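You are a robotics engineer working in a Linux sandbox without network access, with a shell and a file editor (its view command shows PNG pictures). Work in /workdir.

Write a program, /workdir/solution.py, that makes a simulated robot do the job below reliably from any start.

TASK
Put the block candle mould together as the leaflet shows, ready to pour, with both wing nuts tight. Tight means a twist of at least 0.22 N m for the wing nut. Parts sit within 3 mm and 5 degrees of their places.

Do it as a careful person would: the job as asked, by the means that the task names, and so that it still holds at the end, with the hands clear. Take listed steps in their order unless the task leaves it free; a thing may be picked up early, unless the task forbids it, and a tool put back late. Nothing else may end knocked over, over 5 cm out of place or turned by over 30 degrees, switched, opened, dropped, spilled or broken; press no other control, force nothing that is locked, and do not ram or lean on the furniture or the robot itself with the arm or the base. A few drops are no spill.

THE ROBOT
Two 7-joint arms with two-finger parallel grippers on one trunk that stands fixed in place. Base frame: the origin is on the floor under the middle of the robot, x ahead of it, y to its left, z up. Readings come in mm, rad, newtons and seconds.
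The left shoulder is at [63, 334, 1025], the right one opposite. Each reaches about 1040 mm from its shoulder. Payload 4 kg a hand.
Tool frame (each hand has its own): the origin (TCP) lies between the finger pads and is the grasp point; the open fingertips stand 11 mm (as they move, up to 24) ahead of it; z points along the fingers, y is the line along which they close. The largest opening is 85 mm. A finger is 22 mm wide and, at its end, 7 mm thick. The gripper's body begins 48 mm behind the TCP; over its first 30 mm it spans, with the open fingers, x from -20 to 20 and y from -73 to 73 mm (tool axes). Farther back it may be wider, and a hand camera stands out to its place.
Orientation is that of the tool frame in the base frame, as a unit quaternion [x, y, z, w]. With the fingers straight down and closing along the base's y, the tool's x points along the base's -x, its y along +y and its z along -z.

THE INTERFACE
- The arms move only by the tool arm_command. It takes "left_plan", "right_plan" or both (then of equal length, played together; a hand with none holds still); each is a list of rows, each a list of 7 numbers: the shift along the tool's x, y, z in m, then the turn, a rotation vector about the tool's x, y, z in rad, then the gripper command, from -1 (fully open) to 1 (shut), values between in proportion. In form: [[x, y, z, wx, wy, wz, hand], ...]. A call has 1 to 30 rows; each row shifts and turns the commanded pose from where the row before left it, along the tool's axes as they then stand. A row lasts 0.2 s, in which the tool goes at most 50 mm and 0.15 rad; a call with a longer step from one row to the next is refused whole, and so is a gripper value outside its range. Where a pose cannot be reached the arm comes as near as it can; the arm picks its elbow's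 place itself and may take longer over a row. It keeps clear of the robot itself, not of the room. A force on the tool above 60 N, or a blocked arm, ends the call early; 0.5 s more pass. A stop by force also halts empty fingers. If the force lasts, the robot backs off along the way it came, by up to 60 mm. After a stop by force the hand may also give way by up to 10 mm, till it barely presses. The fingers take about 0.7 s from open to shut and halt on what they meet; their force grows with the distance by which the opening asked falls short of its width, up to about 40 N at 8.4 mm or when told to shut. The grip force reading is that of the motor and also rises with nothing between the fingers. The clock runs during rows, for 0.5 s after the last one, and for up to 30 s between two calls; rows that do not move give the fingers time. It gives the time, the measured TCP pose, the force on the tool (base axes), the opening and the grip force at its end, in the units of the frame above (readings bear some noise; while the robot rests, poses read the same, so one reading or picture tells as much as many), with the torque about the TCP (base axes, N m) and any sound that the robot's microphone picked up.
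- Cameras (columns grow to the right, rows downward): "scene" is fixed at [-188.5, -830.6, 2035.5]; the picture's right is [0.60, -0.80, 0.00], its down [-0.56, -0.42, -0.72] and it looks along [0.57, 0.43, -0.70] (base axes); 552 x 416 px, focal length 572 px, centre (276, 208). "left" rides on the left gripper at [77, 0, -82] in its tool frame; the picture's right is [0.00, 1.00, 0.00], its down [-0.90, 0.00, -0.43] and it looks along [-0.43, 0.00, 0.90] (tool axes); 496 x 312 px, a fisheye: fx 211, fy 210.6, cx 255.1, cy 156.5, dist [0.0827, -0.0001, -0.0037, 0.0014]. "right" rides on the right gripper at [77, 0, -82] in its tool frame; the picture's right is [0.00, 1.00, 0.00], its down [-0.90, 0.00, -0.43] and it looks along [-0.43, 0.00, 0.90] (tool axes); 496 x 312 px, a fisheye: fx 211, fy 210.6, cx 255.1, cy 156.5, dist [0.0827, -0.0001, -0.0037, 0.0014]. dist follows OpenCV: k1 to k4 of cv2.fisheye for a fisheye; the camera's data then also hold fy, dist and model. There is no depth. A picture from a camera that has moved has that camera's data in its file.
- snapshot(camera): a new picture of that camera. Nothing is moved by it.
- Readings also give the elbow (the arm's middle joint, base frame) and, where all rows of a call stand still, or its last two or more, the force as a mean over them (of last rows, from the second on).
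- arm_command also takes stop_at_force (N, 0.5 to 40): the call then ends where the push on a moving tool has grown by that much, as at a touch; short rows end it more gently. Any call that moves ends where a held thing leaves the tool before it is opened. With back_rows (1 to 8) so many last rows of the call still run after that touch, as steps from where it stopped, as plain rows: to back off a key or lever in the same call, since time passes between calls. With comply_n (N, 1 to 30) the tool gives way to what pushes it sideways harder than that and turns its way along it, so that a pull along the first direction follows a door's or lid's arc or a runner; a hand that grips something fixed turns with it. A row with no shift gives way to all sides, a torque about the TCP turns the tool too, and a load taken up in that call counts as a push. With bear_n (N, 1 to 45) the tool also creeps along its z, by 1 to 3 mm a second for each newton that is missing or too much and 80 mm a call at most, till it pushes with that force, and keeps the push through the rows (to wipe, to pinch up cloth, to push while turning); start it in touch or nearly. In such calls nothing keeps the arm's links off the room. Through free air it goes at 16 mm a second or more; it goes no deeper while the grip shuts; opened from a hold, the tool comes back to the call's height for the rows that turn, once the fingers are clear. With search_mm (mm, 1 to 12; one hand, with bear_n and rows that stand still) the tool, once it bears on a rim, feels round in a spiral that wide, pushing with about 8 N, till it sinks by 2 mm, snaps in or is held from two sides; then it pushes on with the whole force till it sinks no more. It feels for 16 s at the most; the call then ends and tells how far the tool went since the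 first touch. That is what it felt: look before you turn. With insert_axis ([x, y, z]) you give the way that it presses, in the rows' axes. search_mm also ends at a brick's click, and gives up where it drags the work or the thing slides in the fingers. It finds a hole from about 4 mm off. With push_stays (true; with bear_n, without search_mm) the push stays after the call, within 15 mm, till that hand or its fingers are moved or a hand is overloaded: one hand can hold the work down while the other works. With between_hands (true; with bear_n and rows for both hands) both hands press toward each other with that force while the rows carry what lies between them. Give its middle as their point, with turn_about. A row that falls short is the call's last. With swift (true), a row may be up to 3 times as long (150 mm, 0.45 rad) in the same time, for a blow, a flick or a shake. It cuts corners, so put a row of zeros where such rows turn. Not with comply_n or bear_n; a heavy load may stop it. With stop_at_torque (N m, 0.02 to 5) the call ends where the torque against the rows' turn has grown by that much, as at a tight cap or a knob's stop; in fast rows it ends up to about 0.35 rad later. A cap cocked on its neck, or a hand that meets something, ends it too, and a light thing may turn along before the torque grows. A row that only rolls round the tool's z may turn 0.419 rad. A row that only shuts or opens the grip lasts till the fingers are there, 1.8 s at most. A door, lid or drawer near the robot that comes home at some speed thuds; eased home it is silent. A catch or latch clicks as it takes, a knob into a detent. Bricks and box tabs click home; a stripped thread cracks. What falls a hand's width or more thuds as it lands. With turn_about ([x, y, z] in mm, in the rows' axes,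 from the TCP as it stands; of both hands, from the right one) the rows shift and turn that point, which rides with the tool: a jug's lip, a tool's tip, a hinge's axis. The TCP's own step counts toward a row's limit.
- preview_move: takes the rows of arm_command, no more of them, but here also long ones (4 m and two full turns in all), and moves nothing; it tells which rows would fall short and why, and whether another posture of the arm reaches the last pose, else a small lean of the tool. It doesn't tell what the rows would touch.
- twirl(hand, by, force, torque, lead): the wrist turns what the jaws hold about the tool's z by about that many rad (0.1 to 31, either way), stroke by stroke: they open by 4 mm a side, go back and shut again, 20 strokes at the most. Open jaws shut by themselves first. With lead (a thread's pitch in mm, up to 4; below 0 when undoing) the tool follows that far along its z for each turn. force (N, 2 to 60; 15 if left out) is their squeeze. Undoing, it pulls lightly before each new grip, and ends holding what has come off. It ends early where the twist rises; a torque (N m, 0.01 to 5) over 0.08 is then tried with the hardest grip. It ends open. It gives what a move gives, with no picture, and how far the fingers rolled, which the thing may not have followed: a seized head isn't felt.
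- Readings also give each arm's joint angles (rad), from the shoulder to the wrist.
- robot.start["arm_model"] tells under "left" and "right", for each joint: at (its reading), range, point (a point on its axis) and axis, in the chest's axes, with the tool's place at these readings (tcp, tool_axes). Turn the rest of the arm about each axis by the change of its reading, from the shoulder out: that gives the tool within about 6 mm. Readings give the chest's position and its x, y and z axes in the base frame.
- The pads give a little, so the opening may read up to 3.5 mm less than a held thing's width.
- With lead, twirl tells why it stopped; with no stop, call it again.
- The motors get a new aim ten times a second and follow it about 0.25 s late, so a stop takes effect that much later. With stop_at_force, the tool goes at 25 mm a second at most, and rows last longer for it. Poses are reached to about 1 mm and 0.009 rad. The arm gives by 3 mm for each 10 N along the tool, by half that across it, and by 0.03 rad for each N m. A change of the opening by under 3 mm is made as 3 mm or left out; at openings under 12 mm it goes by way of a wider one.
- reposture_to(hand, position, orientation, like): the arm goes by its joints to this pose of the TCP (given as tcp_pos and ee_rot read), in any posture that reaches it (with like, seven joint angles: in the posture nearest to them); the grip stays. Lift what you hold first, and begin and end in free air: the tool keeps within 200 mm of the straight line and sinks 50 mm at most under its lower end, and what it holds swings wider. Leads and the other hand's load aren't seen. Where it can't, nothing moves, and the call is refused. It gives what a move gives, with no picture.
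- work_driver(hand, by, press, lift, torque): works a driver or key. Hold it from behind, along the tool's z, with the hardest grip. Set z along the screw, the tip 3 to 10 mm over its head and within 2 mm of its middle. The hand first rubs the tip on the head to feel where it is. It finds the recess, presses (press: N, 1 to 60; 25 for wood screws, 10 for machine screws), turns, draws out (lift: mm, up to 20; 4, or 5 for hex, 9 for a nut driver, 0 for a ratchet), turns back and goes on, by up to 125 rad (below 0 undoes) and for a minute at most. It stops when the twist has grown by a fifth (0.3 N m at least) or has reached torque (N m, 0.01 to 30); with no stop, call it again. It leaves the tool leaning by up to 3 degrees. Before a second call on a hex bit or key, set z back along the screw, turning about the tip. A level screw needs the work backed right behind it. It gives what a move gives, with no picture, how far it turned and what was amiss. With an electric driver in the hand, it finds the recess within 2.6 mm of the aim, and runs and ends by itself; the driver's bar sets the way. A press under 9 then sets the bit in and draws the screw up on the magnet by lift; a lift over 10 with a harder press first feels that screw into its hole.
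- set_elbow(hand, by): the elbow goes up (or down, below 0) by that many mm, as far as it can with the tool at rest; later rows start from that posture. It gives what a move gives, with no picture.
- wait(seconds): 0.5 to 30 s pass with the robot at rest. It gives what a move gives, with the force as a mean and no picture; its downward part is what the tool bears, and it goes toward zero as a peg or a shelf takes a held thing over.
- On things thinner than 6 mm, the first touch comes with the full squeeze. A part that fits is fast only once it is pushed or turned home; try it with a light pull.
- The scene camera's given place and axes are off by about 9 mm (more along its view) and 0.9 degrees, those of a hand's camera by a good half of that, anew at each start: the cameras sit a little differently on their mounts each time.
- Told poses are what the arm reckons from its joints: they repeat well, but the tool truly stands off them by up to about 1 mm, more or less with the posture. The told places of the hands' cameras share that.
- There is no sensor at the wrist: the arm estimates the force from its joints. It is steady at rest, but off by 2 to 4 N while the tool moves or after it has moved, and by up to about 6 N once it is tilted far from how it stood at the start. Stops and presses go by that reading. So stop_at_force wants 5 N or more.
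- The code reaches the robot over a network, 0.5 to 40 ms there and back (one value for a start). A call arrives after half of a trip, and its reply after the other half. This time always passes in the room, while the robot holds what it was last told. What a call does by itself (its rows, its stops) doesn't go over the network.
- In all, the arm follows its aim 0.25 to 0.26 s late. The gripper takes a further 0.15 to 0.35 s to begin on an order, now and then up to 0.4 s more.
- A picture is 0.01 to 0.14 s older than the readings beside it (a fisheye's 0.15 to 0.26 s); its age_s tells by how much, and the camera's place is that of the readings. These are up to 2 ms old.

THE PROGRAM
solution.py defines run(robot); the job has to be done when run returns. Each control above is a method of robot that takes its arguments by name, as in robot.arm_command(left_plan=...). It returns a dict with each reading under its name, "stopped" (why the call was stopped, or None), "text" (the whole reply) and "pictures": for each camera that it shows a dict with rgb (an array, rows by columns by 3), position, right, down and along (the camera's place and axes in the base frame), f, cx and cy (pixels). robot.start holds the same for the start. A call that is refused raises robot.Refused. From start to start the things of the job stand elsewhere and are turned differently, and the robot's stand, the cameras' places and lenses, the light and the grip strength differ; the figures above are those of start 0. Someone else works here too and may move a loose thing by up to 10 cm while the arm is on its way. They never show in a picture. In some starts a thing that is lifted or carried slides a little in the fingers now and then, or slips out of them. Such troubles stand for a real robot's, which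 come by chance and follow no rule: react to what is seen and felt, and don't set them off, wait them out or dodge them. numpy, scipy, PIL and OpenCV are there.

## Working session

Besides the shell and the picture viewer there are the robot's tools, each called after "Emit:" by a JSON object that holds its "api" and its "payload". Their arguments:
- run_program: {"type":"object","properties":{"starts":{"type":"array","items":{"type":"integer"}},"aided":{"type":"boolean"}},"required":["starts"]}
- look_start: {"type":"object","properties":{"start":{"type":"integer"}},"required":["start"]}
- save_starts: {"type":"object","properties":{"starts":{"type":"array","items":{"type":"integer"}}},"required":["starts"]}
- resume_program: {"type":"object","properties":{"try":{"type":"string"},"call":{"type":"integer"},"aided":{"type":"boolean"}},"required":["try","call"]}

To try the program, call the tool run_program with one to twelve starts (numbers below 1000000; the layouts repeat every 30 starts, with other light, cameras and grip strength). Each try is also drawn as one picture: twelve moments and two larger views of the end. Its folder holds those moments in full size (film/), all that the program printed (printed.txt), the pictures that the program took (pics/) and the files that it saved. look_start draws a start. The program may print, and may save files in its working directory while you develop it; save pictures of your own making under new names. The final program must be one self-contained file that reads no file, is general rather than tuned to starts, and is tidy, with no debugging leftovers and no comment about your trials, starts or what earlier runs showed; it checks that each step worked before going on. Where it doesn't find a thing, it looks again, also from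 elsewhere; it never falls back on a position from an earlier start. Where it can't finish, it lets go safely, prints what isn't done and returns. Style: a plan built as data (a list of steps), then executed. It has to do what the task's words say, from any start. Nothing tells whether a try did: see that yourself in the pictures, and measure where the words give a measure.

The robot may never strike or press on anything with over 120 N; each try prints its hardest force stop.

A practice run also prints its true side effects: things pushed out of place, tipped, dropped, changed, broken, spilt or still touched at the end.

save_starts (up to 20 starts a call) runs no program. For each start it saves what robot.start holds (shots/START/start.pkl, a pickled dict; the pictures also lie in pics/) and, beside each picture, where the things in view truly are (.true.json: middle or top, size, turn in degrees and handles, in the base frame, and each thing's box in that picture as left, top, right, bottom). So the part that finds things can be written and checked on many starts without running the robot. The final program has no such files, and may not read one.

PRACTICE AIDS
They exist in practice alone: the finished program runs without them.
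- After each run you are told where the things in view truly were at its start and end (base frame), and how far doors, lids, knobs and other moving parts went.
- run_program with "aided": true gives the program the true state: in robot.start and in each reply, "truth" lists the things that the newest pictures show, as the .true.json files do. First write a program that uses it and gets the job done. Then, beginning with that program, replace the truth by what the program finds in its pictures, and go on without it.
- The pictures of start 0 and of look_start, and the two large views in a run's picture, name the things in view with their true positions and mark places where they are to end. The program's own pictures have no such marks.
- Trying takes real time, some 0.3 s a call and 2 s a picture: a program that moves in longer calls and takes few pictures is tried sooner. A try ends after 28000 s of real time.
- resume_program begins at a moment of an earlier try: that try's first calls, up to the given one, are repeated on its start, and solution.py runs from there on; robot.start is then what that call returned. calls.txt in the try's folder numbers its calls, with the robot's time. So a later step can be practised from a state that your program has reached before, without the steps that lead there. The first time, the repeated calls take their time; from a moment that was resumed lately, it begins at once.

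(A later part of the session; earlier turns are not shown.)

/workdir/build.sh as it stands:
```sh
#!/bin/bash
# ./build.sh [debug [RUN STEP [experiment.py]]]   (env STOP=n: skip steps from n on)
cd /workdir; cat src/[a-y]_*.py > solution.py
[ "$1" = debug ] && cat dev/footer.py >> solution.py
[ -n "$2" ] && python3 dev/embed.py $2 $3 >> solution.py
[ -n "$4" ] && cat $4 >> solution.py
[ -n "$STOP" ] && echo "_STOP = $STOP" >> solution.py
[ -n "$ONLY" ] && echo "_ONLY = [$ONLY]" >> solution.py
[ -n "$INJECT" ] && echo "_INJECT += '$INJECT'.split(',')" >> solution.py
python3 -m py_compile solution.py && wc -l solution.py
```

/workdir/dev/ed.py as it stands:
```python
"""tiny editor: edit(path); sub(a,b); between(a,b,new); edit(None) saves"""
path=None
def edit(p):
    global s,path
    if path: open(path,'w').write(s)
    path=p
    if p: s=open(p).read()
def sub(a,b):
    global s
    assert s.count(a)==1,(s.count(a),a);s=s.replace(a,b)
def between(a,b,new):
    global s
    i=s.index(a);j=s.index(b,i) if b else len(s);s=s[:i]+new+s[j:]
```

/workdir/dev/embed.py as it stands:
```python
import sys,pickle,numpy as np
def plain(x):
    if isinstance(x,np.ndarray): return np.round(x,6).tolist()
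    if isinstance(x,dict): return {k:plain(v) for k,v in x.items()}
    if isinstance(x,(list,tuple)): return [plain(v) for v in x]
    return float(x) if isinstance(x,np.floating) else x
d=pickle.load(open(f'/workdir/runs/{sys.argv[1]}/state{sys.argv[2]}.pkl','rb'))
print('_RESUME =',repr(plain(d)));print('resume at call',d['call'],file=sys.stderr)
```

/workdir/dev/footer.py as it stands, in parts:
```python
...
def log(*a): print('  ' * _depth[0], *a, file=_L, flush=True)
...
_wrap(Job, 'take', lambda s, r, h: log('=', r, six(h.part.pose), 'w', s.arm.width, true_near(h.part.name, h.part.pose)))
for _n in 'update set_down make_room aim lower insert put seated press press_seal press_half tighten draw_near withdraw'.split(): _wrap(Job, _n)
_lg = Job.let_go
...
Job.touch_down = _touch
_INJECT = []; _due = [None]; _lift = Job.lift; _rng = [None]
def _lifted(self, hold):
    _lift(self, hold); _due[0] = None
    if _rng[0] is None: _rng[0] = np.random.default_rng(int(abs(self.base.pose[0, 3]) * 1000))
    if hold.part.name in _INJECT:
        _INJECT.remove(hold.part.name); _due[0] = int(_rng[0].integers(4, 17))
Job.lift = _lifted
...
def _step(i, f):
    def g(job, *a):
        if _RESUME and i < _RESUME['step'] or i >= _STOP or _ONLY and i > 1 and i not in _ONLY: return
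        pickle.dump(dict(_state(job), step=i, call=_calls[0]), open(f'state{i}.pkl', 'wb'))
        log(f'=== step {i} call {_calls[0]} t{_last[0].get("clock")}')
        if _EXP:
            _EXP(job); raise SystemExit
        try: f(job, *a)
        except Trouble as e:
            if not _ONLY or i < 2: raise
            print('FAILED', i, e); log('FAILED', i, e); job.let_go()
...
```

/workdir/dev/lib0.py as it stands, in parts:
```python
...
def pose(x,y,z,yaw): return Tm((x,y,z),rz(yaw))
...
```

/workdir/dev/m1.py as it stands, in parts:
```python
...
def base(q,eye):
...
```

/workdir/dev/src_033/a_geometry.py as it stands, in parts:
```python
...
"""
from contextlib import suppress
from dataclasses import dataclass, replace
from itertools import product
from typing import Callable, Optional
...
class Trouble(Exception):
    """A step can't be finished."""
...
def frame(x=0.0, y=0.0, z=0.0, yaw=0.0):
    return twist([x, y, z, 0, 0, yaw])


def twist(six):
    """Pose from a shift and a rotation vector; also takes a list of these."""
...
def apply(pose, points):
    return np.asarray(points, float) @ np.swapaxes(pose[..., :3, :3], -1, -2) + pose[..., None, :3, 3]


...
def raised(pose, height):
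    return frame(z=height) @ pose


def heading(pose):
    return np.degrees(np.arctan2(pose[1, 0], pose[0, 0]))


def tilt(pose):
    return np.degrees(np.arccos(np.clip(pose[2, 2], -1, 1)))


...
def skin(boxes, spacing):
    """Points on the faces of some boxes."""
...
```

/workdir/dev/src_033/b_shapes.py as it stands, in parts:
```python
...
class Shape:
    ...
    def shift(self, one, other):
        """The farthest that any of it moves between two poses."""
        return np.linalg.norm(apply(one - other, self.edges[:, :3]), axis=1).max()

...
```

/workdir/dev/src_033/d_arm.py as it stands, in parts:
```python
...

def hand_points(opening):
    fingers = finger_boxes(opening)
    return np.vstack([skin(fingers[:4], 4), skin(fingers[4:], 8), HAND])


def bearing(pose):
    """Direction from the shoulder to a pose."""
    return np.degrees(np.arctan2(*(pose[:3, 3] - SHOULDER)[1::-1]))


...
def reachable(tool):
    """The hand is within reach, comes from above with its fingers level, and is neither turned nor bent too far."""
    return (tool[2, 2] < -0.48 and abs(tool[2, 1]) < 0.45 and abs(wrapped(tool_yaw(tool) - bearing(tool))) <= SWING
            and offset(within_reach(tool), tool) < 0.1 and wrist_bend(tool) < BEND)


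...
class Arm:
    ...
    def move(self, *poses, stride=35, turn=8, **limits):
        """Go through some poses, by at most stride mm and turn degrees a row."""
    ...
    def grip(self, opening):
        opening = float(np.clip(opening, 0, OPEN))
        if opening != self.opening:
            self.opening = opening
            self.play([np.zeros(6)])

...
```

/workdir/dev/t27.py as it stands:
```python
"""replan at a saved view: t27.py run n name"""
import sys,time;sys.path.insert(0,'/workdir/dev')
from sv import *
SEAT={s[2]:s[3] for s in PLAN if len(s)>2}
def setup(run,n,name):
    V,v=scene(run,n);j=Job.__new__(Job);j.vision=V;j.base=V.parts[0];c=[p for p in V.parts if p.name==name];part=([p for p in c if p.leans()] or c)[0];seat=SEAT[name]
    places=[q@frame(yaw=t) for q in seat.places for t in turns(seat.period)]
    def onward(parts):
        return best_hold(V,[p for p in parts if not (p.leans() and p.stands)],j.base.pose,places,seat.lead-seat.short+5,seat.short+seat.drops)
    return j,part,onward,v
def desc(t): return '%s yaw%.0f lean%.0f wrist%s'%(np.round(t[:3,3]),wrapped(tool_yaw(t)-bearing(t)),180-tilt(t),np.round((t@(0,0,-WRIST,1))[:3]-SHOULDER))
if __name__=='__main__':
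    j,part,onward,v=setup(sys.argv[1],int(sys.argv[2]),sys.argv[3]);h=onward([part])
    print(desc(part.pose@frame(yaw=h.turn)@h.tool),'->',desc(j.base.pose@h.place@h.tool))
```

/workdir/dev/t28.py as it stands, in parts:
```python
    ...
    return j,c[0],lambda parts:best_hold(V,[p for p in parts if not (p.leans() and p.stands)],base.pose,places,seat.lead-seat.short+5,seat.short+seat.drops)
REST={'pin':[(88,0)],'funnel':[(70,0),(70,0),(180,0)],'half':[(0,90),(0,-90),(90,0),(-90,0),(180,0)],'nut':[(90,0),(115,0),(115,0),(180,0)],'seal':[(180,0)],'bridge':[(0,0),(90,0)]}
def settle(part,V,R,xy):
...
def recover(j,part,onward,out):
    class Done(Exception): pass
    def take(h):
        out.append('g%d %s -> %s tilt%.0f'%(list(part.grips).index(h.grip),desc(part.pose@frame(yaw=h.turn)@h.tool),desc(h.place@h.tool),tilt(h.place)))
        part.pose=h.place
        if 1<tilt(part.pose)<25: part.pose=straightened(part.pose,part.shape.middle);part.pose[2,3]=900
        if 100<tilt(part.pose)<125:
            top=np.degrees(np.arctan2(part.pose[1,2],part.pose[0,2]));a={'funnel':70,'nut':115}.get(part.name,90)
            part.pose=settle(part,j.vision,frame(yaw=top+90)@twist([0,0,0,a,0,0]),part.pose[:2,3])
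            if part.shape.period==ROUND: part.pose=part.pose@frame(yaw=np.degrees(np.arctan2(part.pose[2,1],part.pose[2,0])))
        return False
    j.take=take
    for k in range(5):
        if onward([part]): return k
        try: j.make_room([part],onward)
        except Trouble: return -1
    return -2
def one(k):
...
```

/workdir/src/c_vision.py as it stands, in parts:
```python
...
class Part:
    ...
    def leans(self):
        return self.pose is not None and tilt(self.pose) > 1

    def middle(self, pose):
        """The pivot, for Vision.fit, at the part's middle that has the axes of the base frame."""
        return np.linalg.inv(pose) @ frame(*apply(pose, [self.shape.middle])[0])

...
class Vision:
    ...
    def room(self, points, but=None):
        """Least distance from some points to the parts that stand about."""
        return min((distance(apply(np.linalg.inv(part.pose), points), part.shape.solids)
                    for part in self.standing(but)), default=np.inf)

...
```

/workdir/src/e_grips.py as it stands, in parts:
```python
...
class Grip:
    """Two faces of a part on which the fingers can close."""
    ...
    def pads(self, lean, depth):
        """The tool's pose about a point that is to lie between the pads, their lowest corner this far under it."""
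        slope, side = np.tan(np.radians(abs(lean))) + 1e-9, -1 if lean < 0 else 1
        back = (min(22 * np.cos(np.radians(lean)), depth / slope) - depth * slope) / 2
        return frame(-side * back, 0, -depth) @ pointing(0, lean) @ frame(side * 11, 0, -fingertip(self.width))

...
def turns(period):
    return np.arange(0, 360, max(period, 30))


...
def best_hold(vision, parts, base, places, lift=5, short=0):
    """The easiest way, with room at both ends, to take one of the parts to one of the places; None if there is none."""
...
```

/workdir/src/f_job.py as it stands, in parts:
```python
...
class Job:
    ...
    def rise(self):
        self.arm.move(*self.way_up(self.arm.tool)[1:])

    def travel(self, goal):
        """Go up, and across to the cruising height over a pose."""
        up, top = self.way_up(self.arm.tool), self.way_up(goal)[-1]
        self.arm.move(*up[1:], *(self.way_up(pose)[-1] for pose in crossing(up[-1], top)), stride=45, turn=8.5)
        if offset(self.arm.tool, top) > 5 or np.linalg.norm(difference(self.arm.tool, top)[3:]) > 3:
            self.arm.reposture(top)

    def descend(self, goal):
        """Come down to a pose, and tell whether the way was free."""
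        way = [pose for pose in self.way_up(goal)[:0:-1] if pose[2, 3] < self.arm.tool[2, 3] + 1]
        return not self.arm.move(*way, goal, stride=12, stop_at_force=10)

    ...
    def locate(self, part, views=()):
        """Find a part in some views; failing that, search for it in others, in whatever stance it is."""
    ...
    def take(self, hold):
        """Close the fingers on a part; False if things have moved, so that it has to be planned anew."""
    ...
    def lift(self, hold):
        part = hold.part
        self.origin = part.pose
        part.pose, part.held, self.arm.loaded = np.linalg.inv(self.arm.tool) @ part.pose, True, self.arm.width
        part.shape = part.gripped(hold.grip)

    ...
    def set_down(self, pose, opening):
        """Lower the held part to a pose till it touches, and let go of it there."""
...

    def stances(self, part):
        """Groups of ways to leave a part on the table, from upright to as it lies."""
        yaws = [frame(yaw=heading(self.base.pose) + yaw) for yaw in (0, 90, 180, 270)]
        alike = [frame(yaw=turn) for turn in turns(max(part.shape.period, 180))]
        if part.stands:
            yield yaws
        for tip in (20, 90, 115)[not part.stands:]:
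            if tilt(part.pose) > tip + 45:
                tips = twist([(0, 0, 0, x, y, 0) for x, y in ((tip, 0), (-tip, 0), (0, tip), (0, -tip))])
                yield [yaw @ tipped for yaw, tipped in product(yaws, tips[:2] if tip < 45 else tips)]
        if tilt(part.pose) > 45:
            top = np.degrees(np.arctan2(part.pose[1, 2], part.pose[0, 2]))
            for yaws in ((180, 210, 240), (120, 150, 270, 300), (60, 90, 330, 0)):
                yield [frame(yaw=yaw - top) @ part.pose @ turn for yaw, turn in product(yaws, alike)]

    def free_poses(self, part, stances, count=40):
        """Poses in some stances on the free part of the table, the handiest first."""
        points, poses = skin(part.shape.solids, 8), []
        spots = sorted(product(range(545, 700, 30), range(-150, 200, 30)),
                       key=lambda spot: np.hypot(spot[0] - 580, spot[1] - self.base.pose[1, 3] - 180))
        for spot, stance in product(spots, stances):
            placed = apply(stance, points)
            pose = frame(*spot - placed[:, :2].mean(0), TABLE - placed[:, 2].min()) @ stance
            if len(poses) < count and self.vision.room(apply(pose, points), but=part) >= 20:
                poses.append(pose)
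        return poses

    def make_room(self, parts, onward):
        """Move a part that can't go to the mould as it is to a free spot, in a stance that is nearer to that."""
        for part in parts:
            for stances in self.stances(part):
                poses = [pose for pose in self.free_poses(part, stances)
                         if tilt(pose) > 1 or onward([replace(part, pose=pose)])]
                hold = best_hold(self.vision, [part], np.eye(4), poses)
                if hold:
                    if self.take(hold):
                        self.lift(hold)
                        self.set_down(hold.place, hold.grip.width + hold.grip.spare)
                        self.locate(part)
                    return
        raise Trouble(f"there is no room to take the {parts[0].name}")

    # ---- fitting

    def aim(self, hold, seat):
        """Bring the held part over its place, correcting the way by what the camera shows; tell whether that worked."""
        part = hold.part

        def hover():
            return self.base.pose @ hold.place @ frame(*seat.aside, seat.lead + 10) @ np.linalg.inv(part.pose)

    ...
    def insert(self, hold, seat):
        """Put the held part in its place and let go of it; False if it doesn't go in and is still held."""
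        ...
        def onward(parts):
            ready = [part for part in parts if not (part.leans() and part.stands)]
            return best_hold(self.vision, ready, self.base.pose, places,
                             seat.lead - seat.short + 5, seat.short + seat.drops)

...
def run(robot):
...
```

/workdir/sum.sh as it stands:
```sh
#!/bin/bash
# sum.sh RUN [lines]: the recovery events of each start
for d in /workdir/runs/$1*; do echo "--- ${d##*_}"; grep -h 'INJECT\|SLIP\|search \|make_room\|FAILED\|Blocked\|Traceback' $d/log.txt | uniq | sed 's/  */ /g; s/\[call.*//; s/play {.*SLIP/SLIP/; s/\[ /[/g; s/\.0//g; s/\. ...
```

```bash
cd /workdir; export OMP_NUM_THREADS=1 OPENBLAS_NUM_THREADS=1; for s in 23 6 9; do python3 dev/t28.py nut 1 $s | tail -6; done; grep -n "def desc" -A4 dev/t27.py
```

```text
  23 rest(115, 0) xy[ 638. -535.] top-30 room9 holds 21/32 rack[85. 84.] 32s
  g1 [ 642. -540.  934.] yaw-29 lean10 wrist[ 547. -169.  213.] -> [608. -66. 926.] yaw-86 lean10 wrist[522. 311. 205.] tilt115
  g1 [604. -59. 924.] yaw94 lean0 wrist[544. 271. 208.] -> [569. -33. 924.] yaw-0 lean0 wrist[509. 297. 208.] tilt115
  g1 [576. -29. 924.] yaw-0 lean0 wrist[516. 301. 208.] -> [569. -33. 924.] yaw-0 lean0 wrist[509. 297. 208.] tilt115
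  g1 [576. -29. 924.] yaw-0 lean0 wrist[516. 301. 208.] -> [569. -33. 924.] yaw-0 lean0 wrist[509. 297. 208.] tilt115
  g1 [576. -29. 924.] yaw-0 lean0 wrist[516. 301. 208.] -> [569. -33. 924.] yaw-0 lean0 wrist[509. 297. 208.] tilt115
  6 rest(115, 0) xy[ 622. -379.] top34 room9 holds 23/36 rack[-130.   74.] 24s
  g1 [ 628. -376.  932.] yaw33 lean0 wrist[568. -46. 216.] -> [578. -66. 924.] yaw-87 lean0 wrist[518. 264. 208.] tilt115
  g1 [574. -59. 924.] yaw92 lean0 wrist[514. 271. 208.] -> [569. -33. 924.] yaw-0 lean0 wrist[509. 297. 208.] tilt115
  g1 [576. -29. 924.] yaw-0 lean0 wrist[516. 301. 208.] -> [569. -33. 924.] yaw-0 lean0 wrist[509. 297. 208.] tilt115
  g1 [576. -29. 924.] yaw-0 lean0 wrist[516. 301. 208.] -> [569. -33. 924.] yaw-0 lean0 wrist[509. 297. 208.] tilt115
  g1 [576. -29. 924.] yaw-0 lean0 wrist[516. 301. 208.] -> [569. -33. 924.] yaw-0 lean0 wrist[509. 297. 208.] tilt115
  9 rest(180, 0) xy[ 611. -473.] top-178 room10 holds 218/292 rack[ -9. -76.] 38s
  g0 [ 610. -479.  943.] yaw-87 lean30 wrist[ 517. -300.  186.] -> [552. -57. 923.] yaw-36 lean60 wrist[226. 306.  52.] tilt90
  g0 [572. -60. 935.] yaw-35 lean0 wrist[512. 270. 219.] -> [576.  -2. 935.] yaw88 lean0 wrist[516. 328. 219.] tilt90
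  g0 [576.  -2. 935.] yaw-92 lean0 wrist[516. 328. 219.] -> [577. -29. 935.] yaw-0 lean0 wrist[517. 301. 219.] tilt90
  g0 [577. -29. 935.] yaw-0 lean0 wrist[517. 301. 219.] -> [607. -29. 935.] yaw1 lean0 wrist[547. 301. 219.] tilt90
  g0 [607. -29. 935.] yaw1 lean0 wrist[547. 301. 219.] -> [577. -29. 935.] yaw-0 lean0 wrist[517. 301. 219.] tilt90
11:def desc(t): return '%s yaw%.0f lean%.0f wrist%s'%(np.round(t[:3,3]),wrapped(tool_yaw(t)-bearing(t)),180-tilt(t),np.round((t@(0,0,-WRIST,1))[:3]-SHOULDER))
12-if __name__=='__main__':
13-    j,part,onward,v=setup(sys.argv[1],int(sys.argv[2]),sys.argv[3]);h=onward([part])
14-    print(desc(part.pose@frame(yaw=h.turn)@h.tool),'->',desc(j.base.pose@h.place@h.tool))
```

```bash
cd /workdir; export OMP_NUM_THREADS=1 OPENBLAS_NUM_THREADS=1; cat > /tmp/p.py <<'EOF'
import sys;sys.path.insert(0,'/workdir/dev');sys.argv=['x','nut']
import t28,cProfile,pstats
cProfile.run('t28.one(23)','/tmp/prof');p=pstats.Stats('/tmp/prof');p.sort_stats('cumtime').print_stats('sol',14)
EOF
python3 /tmp/p.py | tail -18 | cut -c1-100
```

```text
   ncalls  tottime  percall  cumtime  percall filename:lineno(function)
        5    0.002    0.000   37.226    7.445 sol:1381(make_room)
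      221    0.270    0.001   36.770    0.166 sol:1071(best_hold)
     3150    0.243    0.000   33.244    0.011 sol:1032(cramp)
    14187    0.038    0.000   23.096    0.002 sol:487(room)
    98242    0.256    0.000   22.972    0.000 sol:489(<genexpr>)
    84055    8.353    0.000   17.847    0.000 sol:105(distance)
     7668    1.411    0.000    6.735    0.001 sol:95(skin)
     3141    0.037    0.000    5.757    0.002 sol:826(hand_points)
   111191    4.308    0.000    4.538    0.000 sol:54(apply)
    61620    0.146    0.000    2.333    0.000 sol:855(reachable)
   177585    1.676    0.000    1.903    0.000 sol:38(twist)
   164166    0.081    0.000    1.864    0.000 sol:34(frame)
     7723    0.057    0.000    1.531    0.000 sol:1056(holds)
     7695    0.004    0.000    1.522    0.000 sol:1074(<genexpr>)
```

```bash
cd /workdir && cat > /tmp/e.py <<'EOF'
from ed import *
edit('src/f_job.py')
between('''    def stances(self, part):''','''    def free_poses(''','''    def stances(self, part):
        """Groups of ways to leave a part on the table that are upright, or nearer to that than it is."""
        yaws = [frame(yaw=heading(self.base.pose) + yaw) for yaw in (0, 90, 180, 270)]
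        if part.stands:
            yield yaws
        for tip in (20, 90, 115)[not part.stands:]:
            if tilt(part.pose) > tip + 45:
                tips = twist([(0, 0, 0, x, y, 0) for x, y in ((tip, 0), (-tip, 0), (0, tip), (0, -tip))])
                yield [yaw @ tipped for yaw, tipped in product(yaws, tips[:2] if tip < 45 else tips)]

''')
between('''    def make_room(self, parts, onward):''','''    # ---- fitting''','''    def righting(self, part, onward):
        """A hold that takes a part to a free spot, to be more upright there or fit to go onward; None if there is none."""
        for stances in self.stances(part):
            poses = self.free_poses(part, stances)
            while hold := best_hold(self.vision, [part], np.eye(4), poses):
                with part.supposed(hold.place):
                    if part.leans() or onward([part]):
                        return hold
                poses = [pose for pose in poses if pose is not hold.place]
        return None

    def turning(self, part, onward):
        """A hold that takes a part as it lies to a free spot, turned so that it can go on from there if that is possible."""
        top, first = np.degrees(np.arctan2(part.pose[1, 2], part.pose[0, 2])), None
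        for yaw in (150, 270, 120, 300, 180, 240, 210, 90, 330, 60, 0, 30) * (tilt(part.pose) > 45):
            stances = [frame(yaw=yaw - top) @ part.pose @ frame(yaw=turn) for turn in turns(max(part.shape.period, 180))]
            if hold := best_hold(self.vision, [part], np.eye(4), self.free_poses(part, stances, 12)):
                first = first or hold
                with part.supposed(hold.place):
                    if onward([part]) or self.righting(part, onward):
                        return hold
        return first

    def make_room(self, parts, onward):
        """Move a part that can't go to the mould as it is to a free spot, in a stance that is nearer to that."""
        for part in parts:
            if hold := self.righting(part, onward) or self.turning(part, onward):
                if self.take(hold):
                    self.lift(hold)
                    self.set_down(hold.place, hold.grip.width + hold.grip.spare)
                    self.locate(part)
                return
        raise Trouble(f"there is no room to take the {parts[0].name}")

''')
edit('src/c_vision.py')
sub('''    def middle(self, pose):''','''    @contextmanager
    def supposed(self, pose):
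        """Reckon for a while as if the part were at another pose."""
        pose, self.pose = self.pose, pose
        yield
        self.pose = pose

    def middle(self, pose):''')
edit('src/a_geometry.py')
sub('from contextlib import suppress','from contextlib import contextmanager, suppress')
sub('from itertools import product','from functools import lru_cache\nfrom itertools import product')
edit('src/d_arm.py')
sub('def hand_points(opening):','@lru_cache(maxsize=None)\ndef hand_points(opening):')
edit(None)
EOF
PYTHONPATH=dev python3 /tmp/e.py; python3 --version; export OMP_NUM_THREADS=1 OPENBLAS_NUM_THREADS=1;  timeout 560 python3 dev/t28.py nut 24
```

```text
Python 3.13.15multiprocessing.pool.RemoteTraceback: 
"""
Traceback (most recent call last):
  File "/workdir/dev/t28.py", line 56, in one
    t0=time.time();out=[];r=recover(j,part,onward,out)
                            ~~~~~~~^^^^^^^^^^^^^^^^^^^
  File "/workdir/dev/t28.py", line 40, in recover
    try: j.make_room([part],onward)
         ~~~~~~~~~~~^^^^^^^^^^^^^^^
  File "sol", line 1411, in make_room
  File "sol", line 1399, in turning
TypeError: can't multiply sequence by non-int of type 'numpy.bool'
"""

The above exception was the direct cause of the following exception:

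Traceback (most recent call last):
  File "/workdir/dev/t28.py", line 59, in <module>
    n=int(sys.argv[2]);s=int(sys.argv[3]) if len(sys.argv)>3 else 0;R=Pool(2).map(one,range(s,s+n),1)
                                                                      ~~~~~~~~~~~^^^^^^^^^^^^^^^^^^^^
TypeError: can't multiply sequence by non-int of type 'numpy.bool'
```

```bash
cd /workdir && cat > /tmp/e.py <<'EOF'
from ed import *
edit('src/f_job.py')
sub('''        top, first = np.degrees(np.arctan2(part.pose[1, 2], part.pose[0, 2])), None
        for yaw in (150, 270, 120, 300, 180, 240, 210, 90, 330, 60, 0, 30) * (tilt(part.pose) > 45):
''','''        if tilt(part.pose) < 45:
            return None
        top, first = np.degrees(np.arctan2(part.pose[1, 2], part.pose[0, 2])), None
        for yaw in (150, 270, 120, 300, 180, 240, 210, 90, 330, 60, 0, 30):
''')
edit(None)
EOF
PYTHONPATH=dev python3 /tmp/e.py; export OMP_NUM_THREADS=1 OPENBLAS_NUM_THREADS=1;  timeout 560 python3 dev/t28.py nut 24
```

```text
nut {-1: 3, 1: 3, 2: 10, 3: 8} max time 6
-1 3 rest(90, 0) xy[ 626. -554.] top-35 room10 holds 0/32 rack[151.  73.] 1s 0
-1 11 rest(115, 0) xy[ 705. -545.] top-91 room9 holds 0/58 rack[130. -12.] 1s 0
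-1 16 rest(115, 0) xy[ 660. -380.] top41 room9 holds 0/36 rack[-156.   88.] 1s 0
```

```bash
cd /workdir; export OMP_NUM_THREADS=1 OPENBLAS_NUM_THREADS=1; sed -i "s/'half':\[(0,90),(0,-90),(90,0),(-90,0),(180,0)\]/'half':[(0,94),(0,94),(0,-90),(0,-90),(94,0),(-94,0)]/" dev/t28.py; timeout 400 python3 dev/t28.py half 40; timeout 100 python3 dev/t28.py pin 40;  timeout 70 python3 dev/t28.py seal 12
```

```text
half {-2: 1, -1: 9, 1: 15, 2: 11, 3: 4} max time 67
-1 5 rest(-94, 0) xy[639. 109.] top71 room20 holds 17/62 rack[-646. -163.] 67s 3
-1 6 rest(0, -90) xy[627. 103.] top-101 room3 holds 0/41 rack[-508.   78.] 3s 0
-1 21 rest(94, 0) xy[657.  52.] top-93 room20 holds 0/0 rack[-476.  -17.] 1s 0
-1 23 rest(94, 0) xy[683. 127.] top-88 room4 holds 0/0 rack[-541. -132.] 1s 0
-1 25 rest(0, 94) xy[654.  74.] top101 room19 holds 0/0 rack[-578.  141.] 1s 0
-2 27 rest(0, 94) xy[625. 127.] top34 room20 holds 51/60 rack[-677. -122.] 38s 5
-1 30 rest(0, 94) xy[675. 103.] top108 room7 holds 0/11 rack[-630.  -17.] 1s 0
-1 32 rest(0, 94) xy[685.  47.] top88 room9 holds 0/0 rack[-565.  115.] 1s 0
-1 38 rest(0, 94) xy[688. 158.] top122 room3 holds 0/54 rack[-674.  -96.] 3s 0
-1 39 rest(0, -90) xy[694. 153.] top-109 room3 holds 0/0 rack[-510.  218.] 1s 0
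pin {-1: 4, 0: 6, 1: 27, 2: 3} max time 6
-1 18 rest(88, 0) xy[ 782. -350.] top146 room6 holds 0/52 rack[-116.   96.] 1s 0
-1 24 rest(88, 0) xy[ 687. -509.] top113 room9 holds 0/136 rack[-28.  26.] 3s 0
-1 27 rest(88, 0) xy[ 696. -408.] top37 room3 holds 0/60 rack[-117.   72.] 1s 0
-1 34 rest(88, 0) xy[ 687. -460.] top-97 room9 holds 0/178 rack[-3. 32.] 4s 0
```

```bash
cd /workdir && cat > /tmp/e.py <<'EOF'
from ed import *
edit('src/f_job.py')
between('''    def make_room(self, parts, onward):''','''    # ---- fitting''','''    def dragging(self, part, onward):
        """A pose of the shut fingertips on a part, and a shift that slides it to where it can be taken; or None."""
        vision, middle = self.vision, frame(*apply(part.pose, [part.shape.middle])[0])
        points, pusher = apply(raised(part.pose, 3), skin(part.shape.solids, 8)), Grip(0, 0, 0, ())
        tools = [middle @ frame(yaw=bearing(middle) + yaw) @ pusher.pads(lean, 0)
                 for lean, yaw in product((10, 20, 30, 40), (0, 30, -30, 60, -60, 90, -90))]
        for length, yaw in product((50, 90), (180, 210, 150, 240, 120, 270, 90)):
            shifts = [frame(*frame(yaw=bearing(middle) + yaw)[:2, 0] * length * share) for share in (0, 0.3, 0.6, 1)]
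            if (shifts[-1] @ middle)[0, 3] < 545 or min(vision.room(apply(s, points), but=part) for s in shifts) < 1:
                continue
            with part.supposed(shifts[-1] @ part.pose):
                if not (onward([part]) or self.righting(part, onward) or self.turning(part, onward)):
                    continue
            for tool in tools:
                if all(reachable(s @ tool) and vision.room(apply(s @ tool, hand_points(0)), but=part) > 2 for s in shifts):
                    return tool, shifts[-1]
        return None

    def drag(self, tool, shift):
        """Bear lightly on a part with the shut fingertips, and slide it along."""
        self.arm.grip(0)
        self.travel(tool)
        if self.descend(raised(tool, 25)):
            self.arm.move(raised(tool, -10), stride=2, stop_at_force=6)
            self.arm.move(shift @ self.arm.tool, stride=4, bear_n=8)
        self.rise()

    def make_room(self, parts, onward):
        """Move a part that can't go to the mould as it is to a free spot, in a stance that is nearer to that."""
        for part in parts:
            if hold := self.righting(part, onward) or self.turning(part, onward):
                if self.take(hold):
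                    self.lift(hold)
                    self.set_down(hold.place, hold.grip.width + hold.grip.spare)
                    self.locate(part)
                return
            if way := self.dragging(part, onward):
                self.drag(*way)
                self.locate(part)
                return
        raise Trouble(f"there is no room to take the {parts[0].name}")

''')
edit('dev/t28.py')
sub('''    j.take=take
''','''    j.take=take
    def drag(tool,shift): out.append('drag %s %s'%(desc(tool),shift[:2,3]));part.pose=shift@part.pose
    j.drag=drag;j.locate=lambda p:0
''')
sub("range(5):\n        if onward","range(7):\n        if onward")
sub("R=Pool(2).map(one,range(s,s+n),1)","R=Pool(2).map(one,eval(sys.argv[4]) if len(sys.argv)>4 else range(s,s+n),1)")
edit('dev/footer.py')
sub("'update set_down make_room","'update set_down drag make_room")
edit(None)
EOF
PYTHONPATH=dev python3 /tmp/e.py; export OMP_NUM_THREADS=1 OPENBLAS_NUM_THREADS=1; timeout 400 python3 dev/t28.py half 40 0 5,6,21,23,25,27,30,32,38,39; timeout 100 python3 dev/t28.py pin 40 0 18,24,27,34;  timeout 70 python3 dev/t28.py nut 12 0 3,11,16
```

```text
half {-2: 1, -1: 1, 2: 4, 3: 4} max time 106
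-1 5 rest(-94, 0) xy[639. 109.] top71 room20 holds 17/62 rack[-646. -163.] 106s 3
-2 27 rest(0, 94) xy[625. 127.] top34 room20 holds 51/60 rack[-677. -122.] 55s 7
pin {-1: 1, 2: 3} max time 15
-1 24 rest(88, 0) xy[ 687. -509.] top113 room9 holds 0/136 rack[-28.  26.] 15s 0
nut {2: 2, 3: 1} max time 2
```

```bash
cd /workdir; export OMP_NUM_THREADS=1 OPENBLAS_NUM_THREADS=1; python3 dev/t28.py half 1 27 | tail -8 & python3 dev/t28.py half 1 5 > /tmp/o; wait; tail -4 /tmp/o
```

```text
  27 rest(0, 94) xy[625. 127.] top34 room20 holds 51/60 rack[-677. -122.] 54s
  g2 [624. 178. 935.] yaw30 lean20 wrist[531. 407. 201.] -> [597. 123. 935.] yaw80 lean20 wrist[590. 361. 201.] tilt94
  g2 [597. 122. 935.] yaw80 lean30 wrist[615. 318. 178.] -> [567. 182. 935.] yaw75 lean30 wrist[585. 378. 178.] tilt94
  g2 [567. 182. 935.] yaw75 lean30 wrist[585. 378. 178.] -> [597. 122. 935.] yaw80 lean30 wrist[615. 318. 178.] tilt94
  g2 [597. 122. 935.] yaw80 lean30 wrist[615. 318. 178.] -> [567. 182. 935.] yaw75 lean30 wrist[585. 378. 178.] tilt94
  g2 [567. 182. 935.] yaw75 lean30 wrist[585. 378. 178.] -> [597. 122. 935.] yaw80 lean30 wrist[615. 318. 178.] tilt94
  g2 [597. 122. 935.] yaw80 lean30 wrist[615. 318. 178.] -> [567. 182. 935.] yaw75 lean30 wrist[585. 378. 178.] tilt94
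  g2 [567. 182. 935.] yaw75 lean30 wrist[585. 378. 178.] -> [597. 122. 935.] yaw80 lean30 wrist[615. 318. 178.] tilt94
  5 rest(-94, 0) xy[639. 109.] top71 room20 holds 17/62 rack[-646. -163.] 102s
  g5 [623. 144. 941.] yaw66 lean30 wrist[607. 325. 184.] -> [611.  90. 941.] yaw83 lean30 wrist[629. 286. 184.] tilt94
  g5 [608.  96. 946.] yaw82 lean20 wrist[601. 334. 211.] -> [504. -72. 946.] yaw120 lean20 wrist[535. 205. 211.] tilt94
  g5 [500. -70. 941.] yaw119 lean20 wrist[348. 313. 206.] -> [601. -85. 990.] yaw-11 lean54 wrist[297. 188. 147.] tilt20
```

```bash
cd /workdir; export OMP_NUM_THREADS=1 OPENBLAS_NUM_THREADS=1; sed -i 's/but=part) >= 20:/but=part) >= 13:/' src/f_job.py; timeout 560 python3 dev/t28.py half 60 20
```

```text
half {-2: 1, 1: 23, 2: 20, 3: 14, 5: 1, 6: 1} max time 64
-2 73 rest(0, 94) xy[615. 173.] top-32 room20 holds 44/53 rack[-681.   69.] 64s 7
```

```bash
cd /workdir && cat > /tmp/e.py <<'EOF'
from ed import *
edit('dev/footer.py')
sub('''    if hold.part.name in _INJECT:
        _INJECT.remove(hold.part.name); _due[0] = int(_rng[0].integers(4, 17))''','''    if str(_at[0]) in _INJECT:
        _INJECT.remove(str(_at[0])); _due[0] = int(_rng[0].integers(6, 16))''')
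sub("_INJECT = []; _due","_at = [0]; _INJECT = []; _due")
sub("        log(f'=== step {i} call","        _at[0] = i; log(f'=== step {i} call")
edit(None)
EOF
PYTHONPATH=dev python3 /tmp/e.py; sed -i 's/make_room\\|FAILED/make_room\\|>drag\\|FAILED/' sum.sh; ONLY=2,3,4,7,8,9,11,12 INJECT=4,9,11,12 ./build.sh debug
```

```text
1885 solution.py
```

Emit:
{"api": "run_program", "payload": {"starts": [33,36,38,44,45,53,55,57], "aided": true}}

```text
start 33: the program ran to its end; ended at 1269 s after 829 calls; force stops 0; side effects: none; picture: runs/038_start33/film.png
truly, at the start (base frame, mm): mould base middle [646.0, -240.0, 967.0], turned -89.0 degrees; mould seal middle [678.0, -69.0, 906.0], turned -97.0 degrees; mould half middle [656.0, 66.0, 945.0], turned -61.0 degrees; mould half middle [661.0, 150.0, 945.0], turned 115.0 degrees; wide clamp band middle [561.0, -97.0, 907.0], turned -123.0 degrees; narrow clamp band middle [569.0, 11.0, 907.0], turned -63.0 degrees; mould bridge middle [598.0, -482.0, 921.0], turned -103.0 degrees; wick pin middle [745.0, -465.0, 968.0], turned -103.0 degrees; filling funnel middle [725.0, -553.0, 963.0], turned -103.0 degrees; wing nut middle [672.0, -453.0, 918.0], turned -111.0 degrees; wing nut middle [651.0, -540.0, 918.0], turned -95.0 degrees; fittings rack middle [666.0, -498.0, 922.0], turned -103.0 degrees; leaflet middle [835.0, 101.0, 1033.0], turned -90.0 degrees
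truly, at the end (base frame, mm): mould base middle [645.0, -240.0, 967.0], turned -90.0 degrees; mould seal middle [646.0, -239.0, 922.0], turned -90.0 degrees; mould half middle [645.0, -254.0, 965.0], turned -90.0 degrees; mould half middle [645.0, -226.0, 965.0], turned 91.0 degrees; wide clamp band middle [561.0, -97.0, 907.0], turned -123.0 degrees; narrow clamp band middle [569.0, 11.0, 907.0], turned -63.0 degrees; mould bridge middle [646.0, -239.0, 1015.0], turned -89.0 degrees; wick pin middle [670.0, -451.0, 920.0], turned -113.0 degrees; filling funnel middle [646.0, -253.0, 1040.0], turned 120.0 degrees; wing nut middle [672.0, -453.0, 918.0], turned -111.0 degrees; wing nut middle [646.0, -298.0, 1031.0], turned -36.0 degrees; fittings rack middle [666.0, -498.0, 922.0], turned -103.0 degrees
truly, parts that move: top black chest drawer slides from 0 (shut) to 353 (open) mm: 0 at the start, 0 to 0 on the way, 0 at the end; second black chest drawer slides from 0 (shut) to 353 (open) mm: 0 at the start, 0 to 0 on the way, 0 at the end
FAILED 11 there is no room to take the pin
The mould is ready to pour.

start 36: the program ran to its end; ended at 1807 s after 1215 calls; force stops 0; side effects: none; picture: runs/038_start36/film.png
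truly, at the start (base frame, mm): mould base middle [625.0, -223.0, 967.0], turned -89.0 degrees; mould seal middle [640.0, -73.0, 906.0], turned -89.0 degrees; mould half middle [639.0, 52.0, 945.0], turned -83.0 degrees; mould half middle [560.0, 163.0, 945.0], turned 75.0 degrees; wide clamp band middle [566.0, -76.0, 907.0], turned -80.0 degrees; narrow clamp band middle [556.0, 86.0, 907.0], turned -109.0 degrees; mould bridge middle [562.0, -452.0, 921.0], turned -97.0 degrees; wick pin middle [707.0, -420.0, 968.0], turned -97.0 degrees; filling funnel middle [696.0, -509.0, 963.0], turned -97.0 degrees; wing nut middle [632.0, -415.0, 918.0], turned -105.0 degrees; wing nut middle [621.0, -505.0, 918.0], turned -89.0 degrees; fittings rack middle [632.0, -460.0, 922.0], turned -97.0 degrees
truly, at the end (base frame, mm): mould base middle [625.0, -223.0, 967.0], turned -89.0 degrees; mould seal middle [625.0, -223.0, 922.0], turned -89.0 degrees; mould half middle [626.0, -252.0, 967.0], turned -89.0 degrees; mould half middle [625.0, -209.0, 965.0], turned 91.0 degrees; wide clamp band middle [566.0, -76.0, 907.0], turned -80.0 degrees; narrow clamp band middle [556.0, 86.0, 907.0], turned -109.0 degrees; mould bridge middle [626.0, -222.0, 1015.0], turned -90.0 degrees; wick pin middle [625.0, -223.0, 980.0], turned -107.0 degrees; filling funnel middle [626.0, -235.0, 1040.0], turned -61.0 degrees; wing nut middle [624.0, -165.0, 1031.0], turned 143.0 degrees; wing nut middle [649.0, -495.0, 914.0], turned -61.0 degrees; fittings rack middle [632.0, -461.0, 922.0], turned -97.0 degrees
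truly, parts that move: top black chest drawer slides from 0 (shut) to 353 (open) mm: 0 at the start, 0 to 0 on the way, 0 at the end; second black chest drawer slides from 0 (shut) to 353 (open) mm: 0 at the start, 0 to 0 on the way, 0 at the end
The mould is ready to pour.

start 38: the program ran to its end; ended at 1280 s after 807 calls; force stops 0; side effects: none; picture: runs/038_start38/film.png
truly, at the start (base frame, mm): mould base middle [637.0, -226.0, 967.0], turned -87.0 degrees; mould seal middle [655.0, -58.0, 906.0], turned -91.0 degrees; mould half middle [655.0, 53.0, 945.0], turned -71.0 degrees; mould half middle [641.0, 155.0, 945.0], turned 121.0 degrees; wide clamp band middle [570.0, -74.0, 907.0], turned -102.0 degrees; narrow clamp band middle [559.0, 58.0, 907.0], turned -51.0 degrees; mould bridge middle [565.0, -502.0, 921.0], turned -81.0 degrees; wick pin middle [695.0, -431.0, 968.0], turned -81.0 degrees; filling funnel middle [709.0, -519.0, 963.0], turned -81.0 degrees; wing nut middle [622.0, -447.0, 918.0], turned -89.0 degrees; wing nut middle [636.0, -536.0, 918.0], turned -73.0 degrees; fittings rack middle [634.0, -491.0, 922.0], turned -81.0 degrees; leaflet middle [808.0, 94.0, 1033.0], turned -88.0 degrees
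truly, at the end (base frame, mm): mould base middle [637.0, -226.0, 967.0], turned -88.0 degrees; mould seal middle [637.0, -226.0, 922.0], turned -87.0 degrees; mould half middle [637.0, -241.0, 965.0], turned -87.0 degrees; mould half middle [636.0, -212.0, 965.0], turned 93.0 degrees; wide clamp band middle [570.0, -74.0, 907.0], turned -102.0 degrees; narrow clamp band middle [559.0, 58.0, 907.0], turned -51.0 degrees; mould bridge middle [636.0, -227.0, 1015.0], turned -88.0 degrees; wick pin middle [637.0, -227.0, 980.0], turned -65.0 degrees; filling funnel middle [637.0, -240.0, 1040.0], turned 78.0 degrees; wing nut middle [634.0, -168.0, 1031.0], turned -21.0 degrees; wing nut middle [678.0, -525.0, 914.0], turned -87.0 degrees; fittings rack middle [634.0, -491.0, 922.0], turned -81.0 degrees
truly, parts that move: top black chest drawer slides from 0 (shut) to 353 (open) mm: 0 at the start, 0 to 0 on the way, 0 at the end; second black chest drawer slides from 0 (shut) to 353 (open) mm: 0 at the start, 0 to 0 on the way, 0 at the end
The mould is ready to pour.

start 44: the program ran to its end; ended at 1310 s after 861 calls; force stops 0; side effects: none; picture: runs/038_start44/film.png
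truly, at the start (base frame, mm): mould base middle [623.0, -217.0, 967.0], turned -76.0 degrees; mould seal middle [639.0, -21.0, 906.0], turned -97.0 degrees; mould half middle [640.0, 59.0, 945.0], turned -95.0 degrees; mould half middle [674.0, 127.0, 945.0], turned 94.0 degrees; wide clamp band middle [547.0, -26.0, 907.0], turned -103.0 degrees; narrow clamp band middle [549.0, 78.0, 907.0], turned -106.0 degrees; mould bridge middle [581.0, -459.0, 921.0], turned -88.0 degrees; wick pin middle [719.0, -405.0, 968.0], turned -88.0 degrees; filling funnel middle [722.0, -495.0, 963.0], turned -88.0 degrees; wing nut middle [644.0, -412.0, 918.0], turned -96.0 degrees; wing nut middle [647.0, -502.0, 918.0], turned -80.0 degrees; leaflet middle [822.0, 59.0, 1033.0], turned -93.0 degrees; fittings rack middle [651.0, -457.0, 922.0], turned -88.0 degrees
truly, at the end (base frame, mm): mould base middle [623.0, -217.0, 967.0], turned -76.0 degrees; mould seal middle [624.0, -217.0, 922.0], turned -76.0 degrees; mould half middle [626.0, -230.0, 965.0], turned -76.0 degrees; mould half middle [619.0, -203.0, 965.0], turned 104.0 degrees; wide clamp band middle [547.0, -26.0, 907.0], turned -103.0 degrees; narrow clamp band middle [549.0, 78.0, 907.0], turned -106.0 degrees; mould bridge middle [623.0, -217.0, 1015.0], turned -76.0 degrees; wick pin middle [622.0, -217.0, 980.0], turned 166.0 degrees; filling funnel middle [626.0, -230.0, 1040.0], turned -168.0 degrees; wing nut middle [645.0, -411.0, 918.0], turned -97.0 degrees; wing nut middle [609.0, -160.0, 1031.0], turned -24.0 degrees; fittings rack middle [651.0, -456.0, 922.0], turned -88.0 degrees
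truly, parts that move: top black chest drawer slides from 0 (shut) to 353 (open) mm: 0 at the start, 0 to 0 on the way, 0 at the end; second black chest drawer slides from 0 (shut) to 353 (open) mm: 0 at the start, 0 to 0 on the way, 0 at the end
The mould is ready to pour.

start 45: the program ran to its end; ended at 2268 s after 1361 calls; force stops 0; side effects: none; picture: runs/038_start45/film.png
truly, at the start (base frame, mm): mould base middle [623.0, -233.0, 967.0], turned -93.0 degrees; mould seal middle [650.0, -57.0, 906.0], turned -93.0 degrees; mould half middle [643.0, 39.0, 945.0], turned -73.0 degrees; mould half middle [647.0, 113.0, 945.0], turned 120.0 degrees; wide clamp band middle [556.0, -67.0, 907.0], turned -95.0 degrees; narrow clamp band middle [552.0, 126.0, 907.0], turned -74.0 degrees; mould bridge middle [571.0, -486.0, 921.0], turned -73.0 degrees; wick pin middle [691.0, -398.0, 968.0], turned -73.0 degrees; filling funnel middle [717.0, -484.0, 963.0], turned -73.0 degrees; wing nut middle [621.0, -424.0, 918.0], turned -81.0 degrees; wing nut middle [646.0, -510.0, 918.0], turned -65.0 degrees; leaflet middle [806.0, 22.0, 1033.0], turned -87.0 degrees
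truly, at the end (base frame, mm): mould base middle [623.0, -233.0, 967.0], turned -93.0 degrees; mould seal middle [624.0, -232.0, 922.0], turned -93.0 degrees; mould half middle [623.0, -247.0, 965.0], turned -93.0 degrees; mould half middle [624.0, -218.0, 965.0], turned 88.0 degrees; wide clamp band middle [556.0, -67.0, 907.0], turned -95.0 degrees; narrow clamp band middle [552.0, 126.0, 907.0], turned -74.0 degrees; mould bridge middle [624.0, -234.0, 1015.0], turned -93.0 degrees; wick pin middle [597.0, -512.0, 920.0], turned -41.0 degrees; filling funnel middle [882.0, -278.0, 914.0], turned -178.0 degrees; wing nut middle [626.0, -175.0, 1031.0], turned 169.0 degrees; wing nut middle [667.0, -511.0, 915.0], turned -103.0 degrees; fittings rack middle [638.0, -466.0, 922.0], turned -73.0 degrees
truly, parts that move: top black chest drawer slides from 0 (shut) to 353 (open) mm: 0 at the start, 0 to 0 on the way, 0 at the end; second black chest drawer slides from 0 (shut) to 353 (open) mm: 0 at the start, 0 to 0 on the way, 0 at the end
FAILED 11 the pin can't be brought to its place
FAILED 12 the funnel can't be found
The mould is ready to pour.

start 53: the program ran to its end; ended at 961 s after 630 calls; force stops 0; side effects: none; picture: runs/038_start53/film.png
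truly, at the start (base frame, mm): mould base middle [624.0, -205.0, 967.0], turned -80.0 degrees; mould seal middle [665.0, -34.0, 906.0], turned -89.0 degrees; mould half middle [647.0, 42.0, 945.0], turned -70.0 degrees; mould half middle [633.0, 172.0, 945.0], turned 93.0 degrees; wide clamp band middle [567.0, -49.0, 907.0], turned -97.0 degrees; narrow clamp band middle [539.0, 124.0, 907.0], turned -78.0 degrees; mould bridge middle [608.0, -504.0, 921.0], turned -85.0 degrees; wick pin middle [743.0, -442.0, 968.0], turned -85.0 degrees; filling funnel middle [751.0, -531.0, 963.0], turned -85.0 degrees; wing nut middle [669.0, -453.0, 918.0], turned -93.0 degrees; wing nut middle [677.0, -543.0, 918.0], turned -77.0 degrees; fittings rack middle [678.0, -498.0, 922.0], turned -85.0 degrees
truly, at the end (base frame, mm): mould base middle [624.0, -205.0, 967.0], turned -80.0 degrees; mould seal middle [625.0, -205.0, 922.0], turned -80.0 degrees; mould half middle [627.0, -220.0, 965.0], turned -79.0 degrees; mould half middle [622.0, -191.0, 965.0], turned 101.0 degrees; wide clamp band middle [567.0, -49.0, 907.0], turned -97.0 degrees; narrow clamp band middle [539.0, 124.0, 907.0], turned -78.0 degrees; mould bridge middle [624.0, -204.0, 1015.0], turned -80.0 degrees; wick pin middle [624.0, -205.0, 980.0], turned 166.0 degrees; filling funnel middle [626.0, -218.0, 1040.0], turned -55.0 degrees; wing nut middle [669.0, -453.0, 918.0], turned -93.0 degrees; wing nut middle [635.0, -262.0, 1031.0], turned -21.0 degrees; fittings rack middle [678.0, -497.0, 922.0], turned -85.0 degrees
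truly, parts that move: top black chest drawer slides from 0 (shut) to 353 (open) mm: 0 at the start, 0 to 0 on the way, 0 at the end; second black chest drawer slides from 0 (shut) to 353 (open) mm: 0 at the start, 0 to 0 on the way, 0 at the end
The mould is ready to pour.

start 55: the program ran to its end; ended at 930 s after 606 calls; force stops 0; side effects: mould half1 on the floor; picture: runs/038_start55/film.png
truly, at the start (base frame, mm): mould base middle [629.0, -224.0, 967.0], turned -92.0 degrees; mould seal middle [649.0, -69.0, 906.0], turned -87.0 degrees; mould half middle [675.0, 45.0, 945.0], turned -72.0 degrees; mould half middle [656.0, 151.0, 945.0], turned 112.0 degrees; wide clamp band middle [561.0, -29.0, 907.0], turned -82.0 degrees; narrow clamp band middle [542.0, 58.0, 907.0], turned -108.0 degrees; mould bridge middle [564.0, -480.0, 921.0], turned -105.0 degrees; wick pin middle [712.0, -469.0, 968.0], turned -105.0 degrees; filling funnel middle [689.0, -555.0, 963.0], turned -105.0 degrees; wing nut middle [639.0, -454.0, 918.0], turned -113.0 degrees; wing nut middle [615.0, -540.0, 918.0], turned -97.0 degrees; fittings rack middle [632.0, -498.0, 922.0], turned -105.0 degrees; leaflet middle [830.0, 50.0, 1033.0], turned -90.0 degrees
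truly, at the end (base frame, mm): mould base middle [629.0, -224.0, 967.0], turned -92.0 degrees; mould seal middle [629.0, -224.0, 922.0], turned -93.0 degrees; mould half middle [629.0, -238.0, 965.0], turned -93.0 degrees; mould half middle [425.0, 459.0, 45.0], turned -30.0 degrees; wide clamp band middle [561.0, -29.0, 907.0], turned -82.0 degrees; narrow clamp band middle [542.0, 58.0, 907.0], turned -108.0 degrees; mould bridge middle [630.0, -224.0, 1015.0], turned -92.0 degrees; wick pin middle [636.0, -449.0, 920.0], turned -138.0 degrees; filling funnel middle [629.0, -237.0, 1040.0], turned -106.0 degrees; wing nut middle [639.0, -454.0, 918.0], turned -113.0 degrees; wing nut middle [626.0, -282.0, 1031.0], turned -37.0 degrees; fittings rack middle [632.0, -498.0, 922.0], turned -105.0 degrees
truly, parts that move: top black chest drawer slides from 0 (shut) to 353 (open) mm: 0 at the start, 0 to 0 on the way, 0 at the end; second black chest drawer slides from 0 (shut) to 353 (open) mm: 0 at the start, 0 to 0 on the way, 0 at the end
FAILED 4 the half can't be found
FAILED 11 there is no room to take the pin
The mould is ready to pour.

start 57: the program ran to its end; ended at 2487 s after 1811 calls; force stops 0; side effects: none; picture: runs/038_start57/film.png
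truly, at the start (base frame, mm): mould base middle [622.0, -219.0, 967.0], turned -92.0 degrees; mould seal middle [633.0, -21.0, 906.0], turned -75.0 degrees; mould half middle [634.0, 69.0, 945.0], turned -74.0 degrees; mould half middle [590.0, 156.0, 945.0], turned 67.0 degrees; wide clamp band middle [549.0, -6.0, 907.0], turned -77.0 degrees; narrow clamp band middle [553.0, 77.0, 907.0], turned -85.0 degrees; mould bridge middle [599.0, -468.0, 921.0], turned -104.0 degrees; wick pin middle [746.0, -452.0, 968.0], turned -104.0 degrees; filling funnel middle [725.0, -540.0, 963.0], turned -104.0 degrees; wing nut middle [672.0, -439.0, 918.0], turned -112.0 degrees; wing nut middle [651.0, -527.0, 918.0], turned -96.0 degrees
truly, at the end (base frame, mm): mould base middle [622.0, -219.0, 967.0], turned -92.0 degrees; mould seal middle [622.0, -220.0, 922.0], turned -92.0 degrees; mould half middle [621.0, -239.0, 966.0], turned -92.0 degrees; mould half middle [622.0, -205.0, 965.0], turned 88.0 degrees; wide clamp band middle [549.0, -6.0, 907.0], turned -77.0 degrees; narrow clamp band middle [553.0, 77.0, 907.0], turned -85.0 degrees; mould bridge middle [622.0, -218.0, 1015.0], turned -92.0 degrees; wick pin middle [623.0, -237.0, 980.0], turned 2.0 degrees; filling funnel middle [860.0, -592.0, 914.0], turned -93.0 degrees; wing nut middle [671.0, -440.0, 918.0], turned -112.0 degrees; wing nut middle [620.0, -277.0, 1031.0], turned -39.0 degrees; fittings rack middle [665.0, -485.0, 922.0], turned -104.0 degrees
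truly, parts that move: top black chest drawer slides from 0 (shut) to 353 (open) mm: 0 at the start, 0 to 0 on the way, 0 at the end; second black chest drawer slides from 0 (shut) to 353 (open) mm: 0 at the start, 0 to 0 on the way, 0 at the end
FAILED 12 the funnel can't be brought to its place
The mould is ready to pour.
```

```bash
cd /workdir; for s in 33 55 45; do echo "--- $s"; sed -n '/=== step 11/,/=== step 12/p' runs/038_start$s/log.txt | grep 'INJECT\|SLIP\|search \|make_room\|>drag\|FAILED\|Blocked\|>take\|^ *= False\|>set_down' | uniq | sed 's/  */ /g; s/\[call.*//; s/play {.*SLIP/SLIP/; s/\[ /[/g; s/\.0//g; s/\. / /g; s/\.\]/]/g; s/ \[[-0-9]* [-0-9]*\] / /; s/, / /g; s/\[(\[/T[/g; s/)\]$//' | cut -c1-100 | head -16; done
```

```text
--- 33
 >take pin w11 at(0 0) lean15 c2.4 
 = False
 INJECT pin moved [-32 8 120]
 search pin m0.90 [671.1 -450.1 919.7] tilt 97 T[670 -451 920] 97
 = False
 >make_room 
 FAILED 11 there is no room to take the pin
--- 55
 >take pin w11 at(0 0) lean10 c1.6 
 = False
 INJECT pin moved [-16 3 95]
 search pin m0.83 [635.2 -448 920 ] tilt 97 T[636 -449 920] 97
 = False
 >make_room 
 FAILED 11 there is no room to take the pin
--- 45
 >take pin w11 at(0 0) lean10 c1.4 
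 = False
 INJECT pin moved [-20 4 143]
 search pin m0.76 [591.8 -507.5 915.6] tilt 95 T[593 -507 921] 98
 >take pin w11 at(0 0) lean35 c13.6 
 = False
 !! Blocked the arm can't get where it has to go
 !! Blocked the arm can't get where it has to go
 !! Blocked the arm can't get where it has to go
 >set_down 
 search pin m0.73 [590.6 -506.3 920.7] tilt 96 T[592 -507 921] 98
 >take pin w11 at(0 0) lean36 c13.4 
 = False
 !! Blocked the arm can't get where it has to go
 !! Blocked the arm can't get where it has to go
 !! Blocked the arm can't get where it has to go
```

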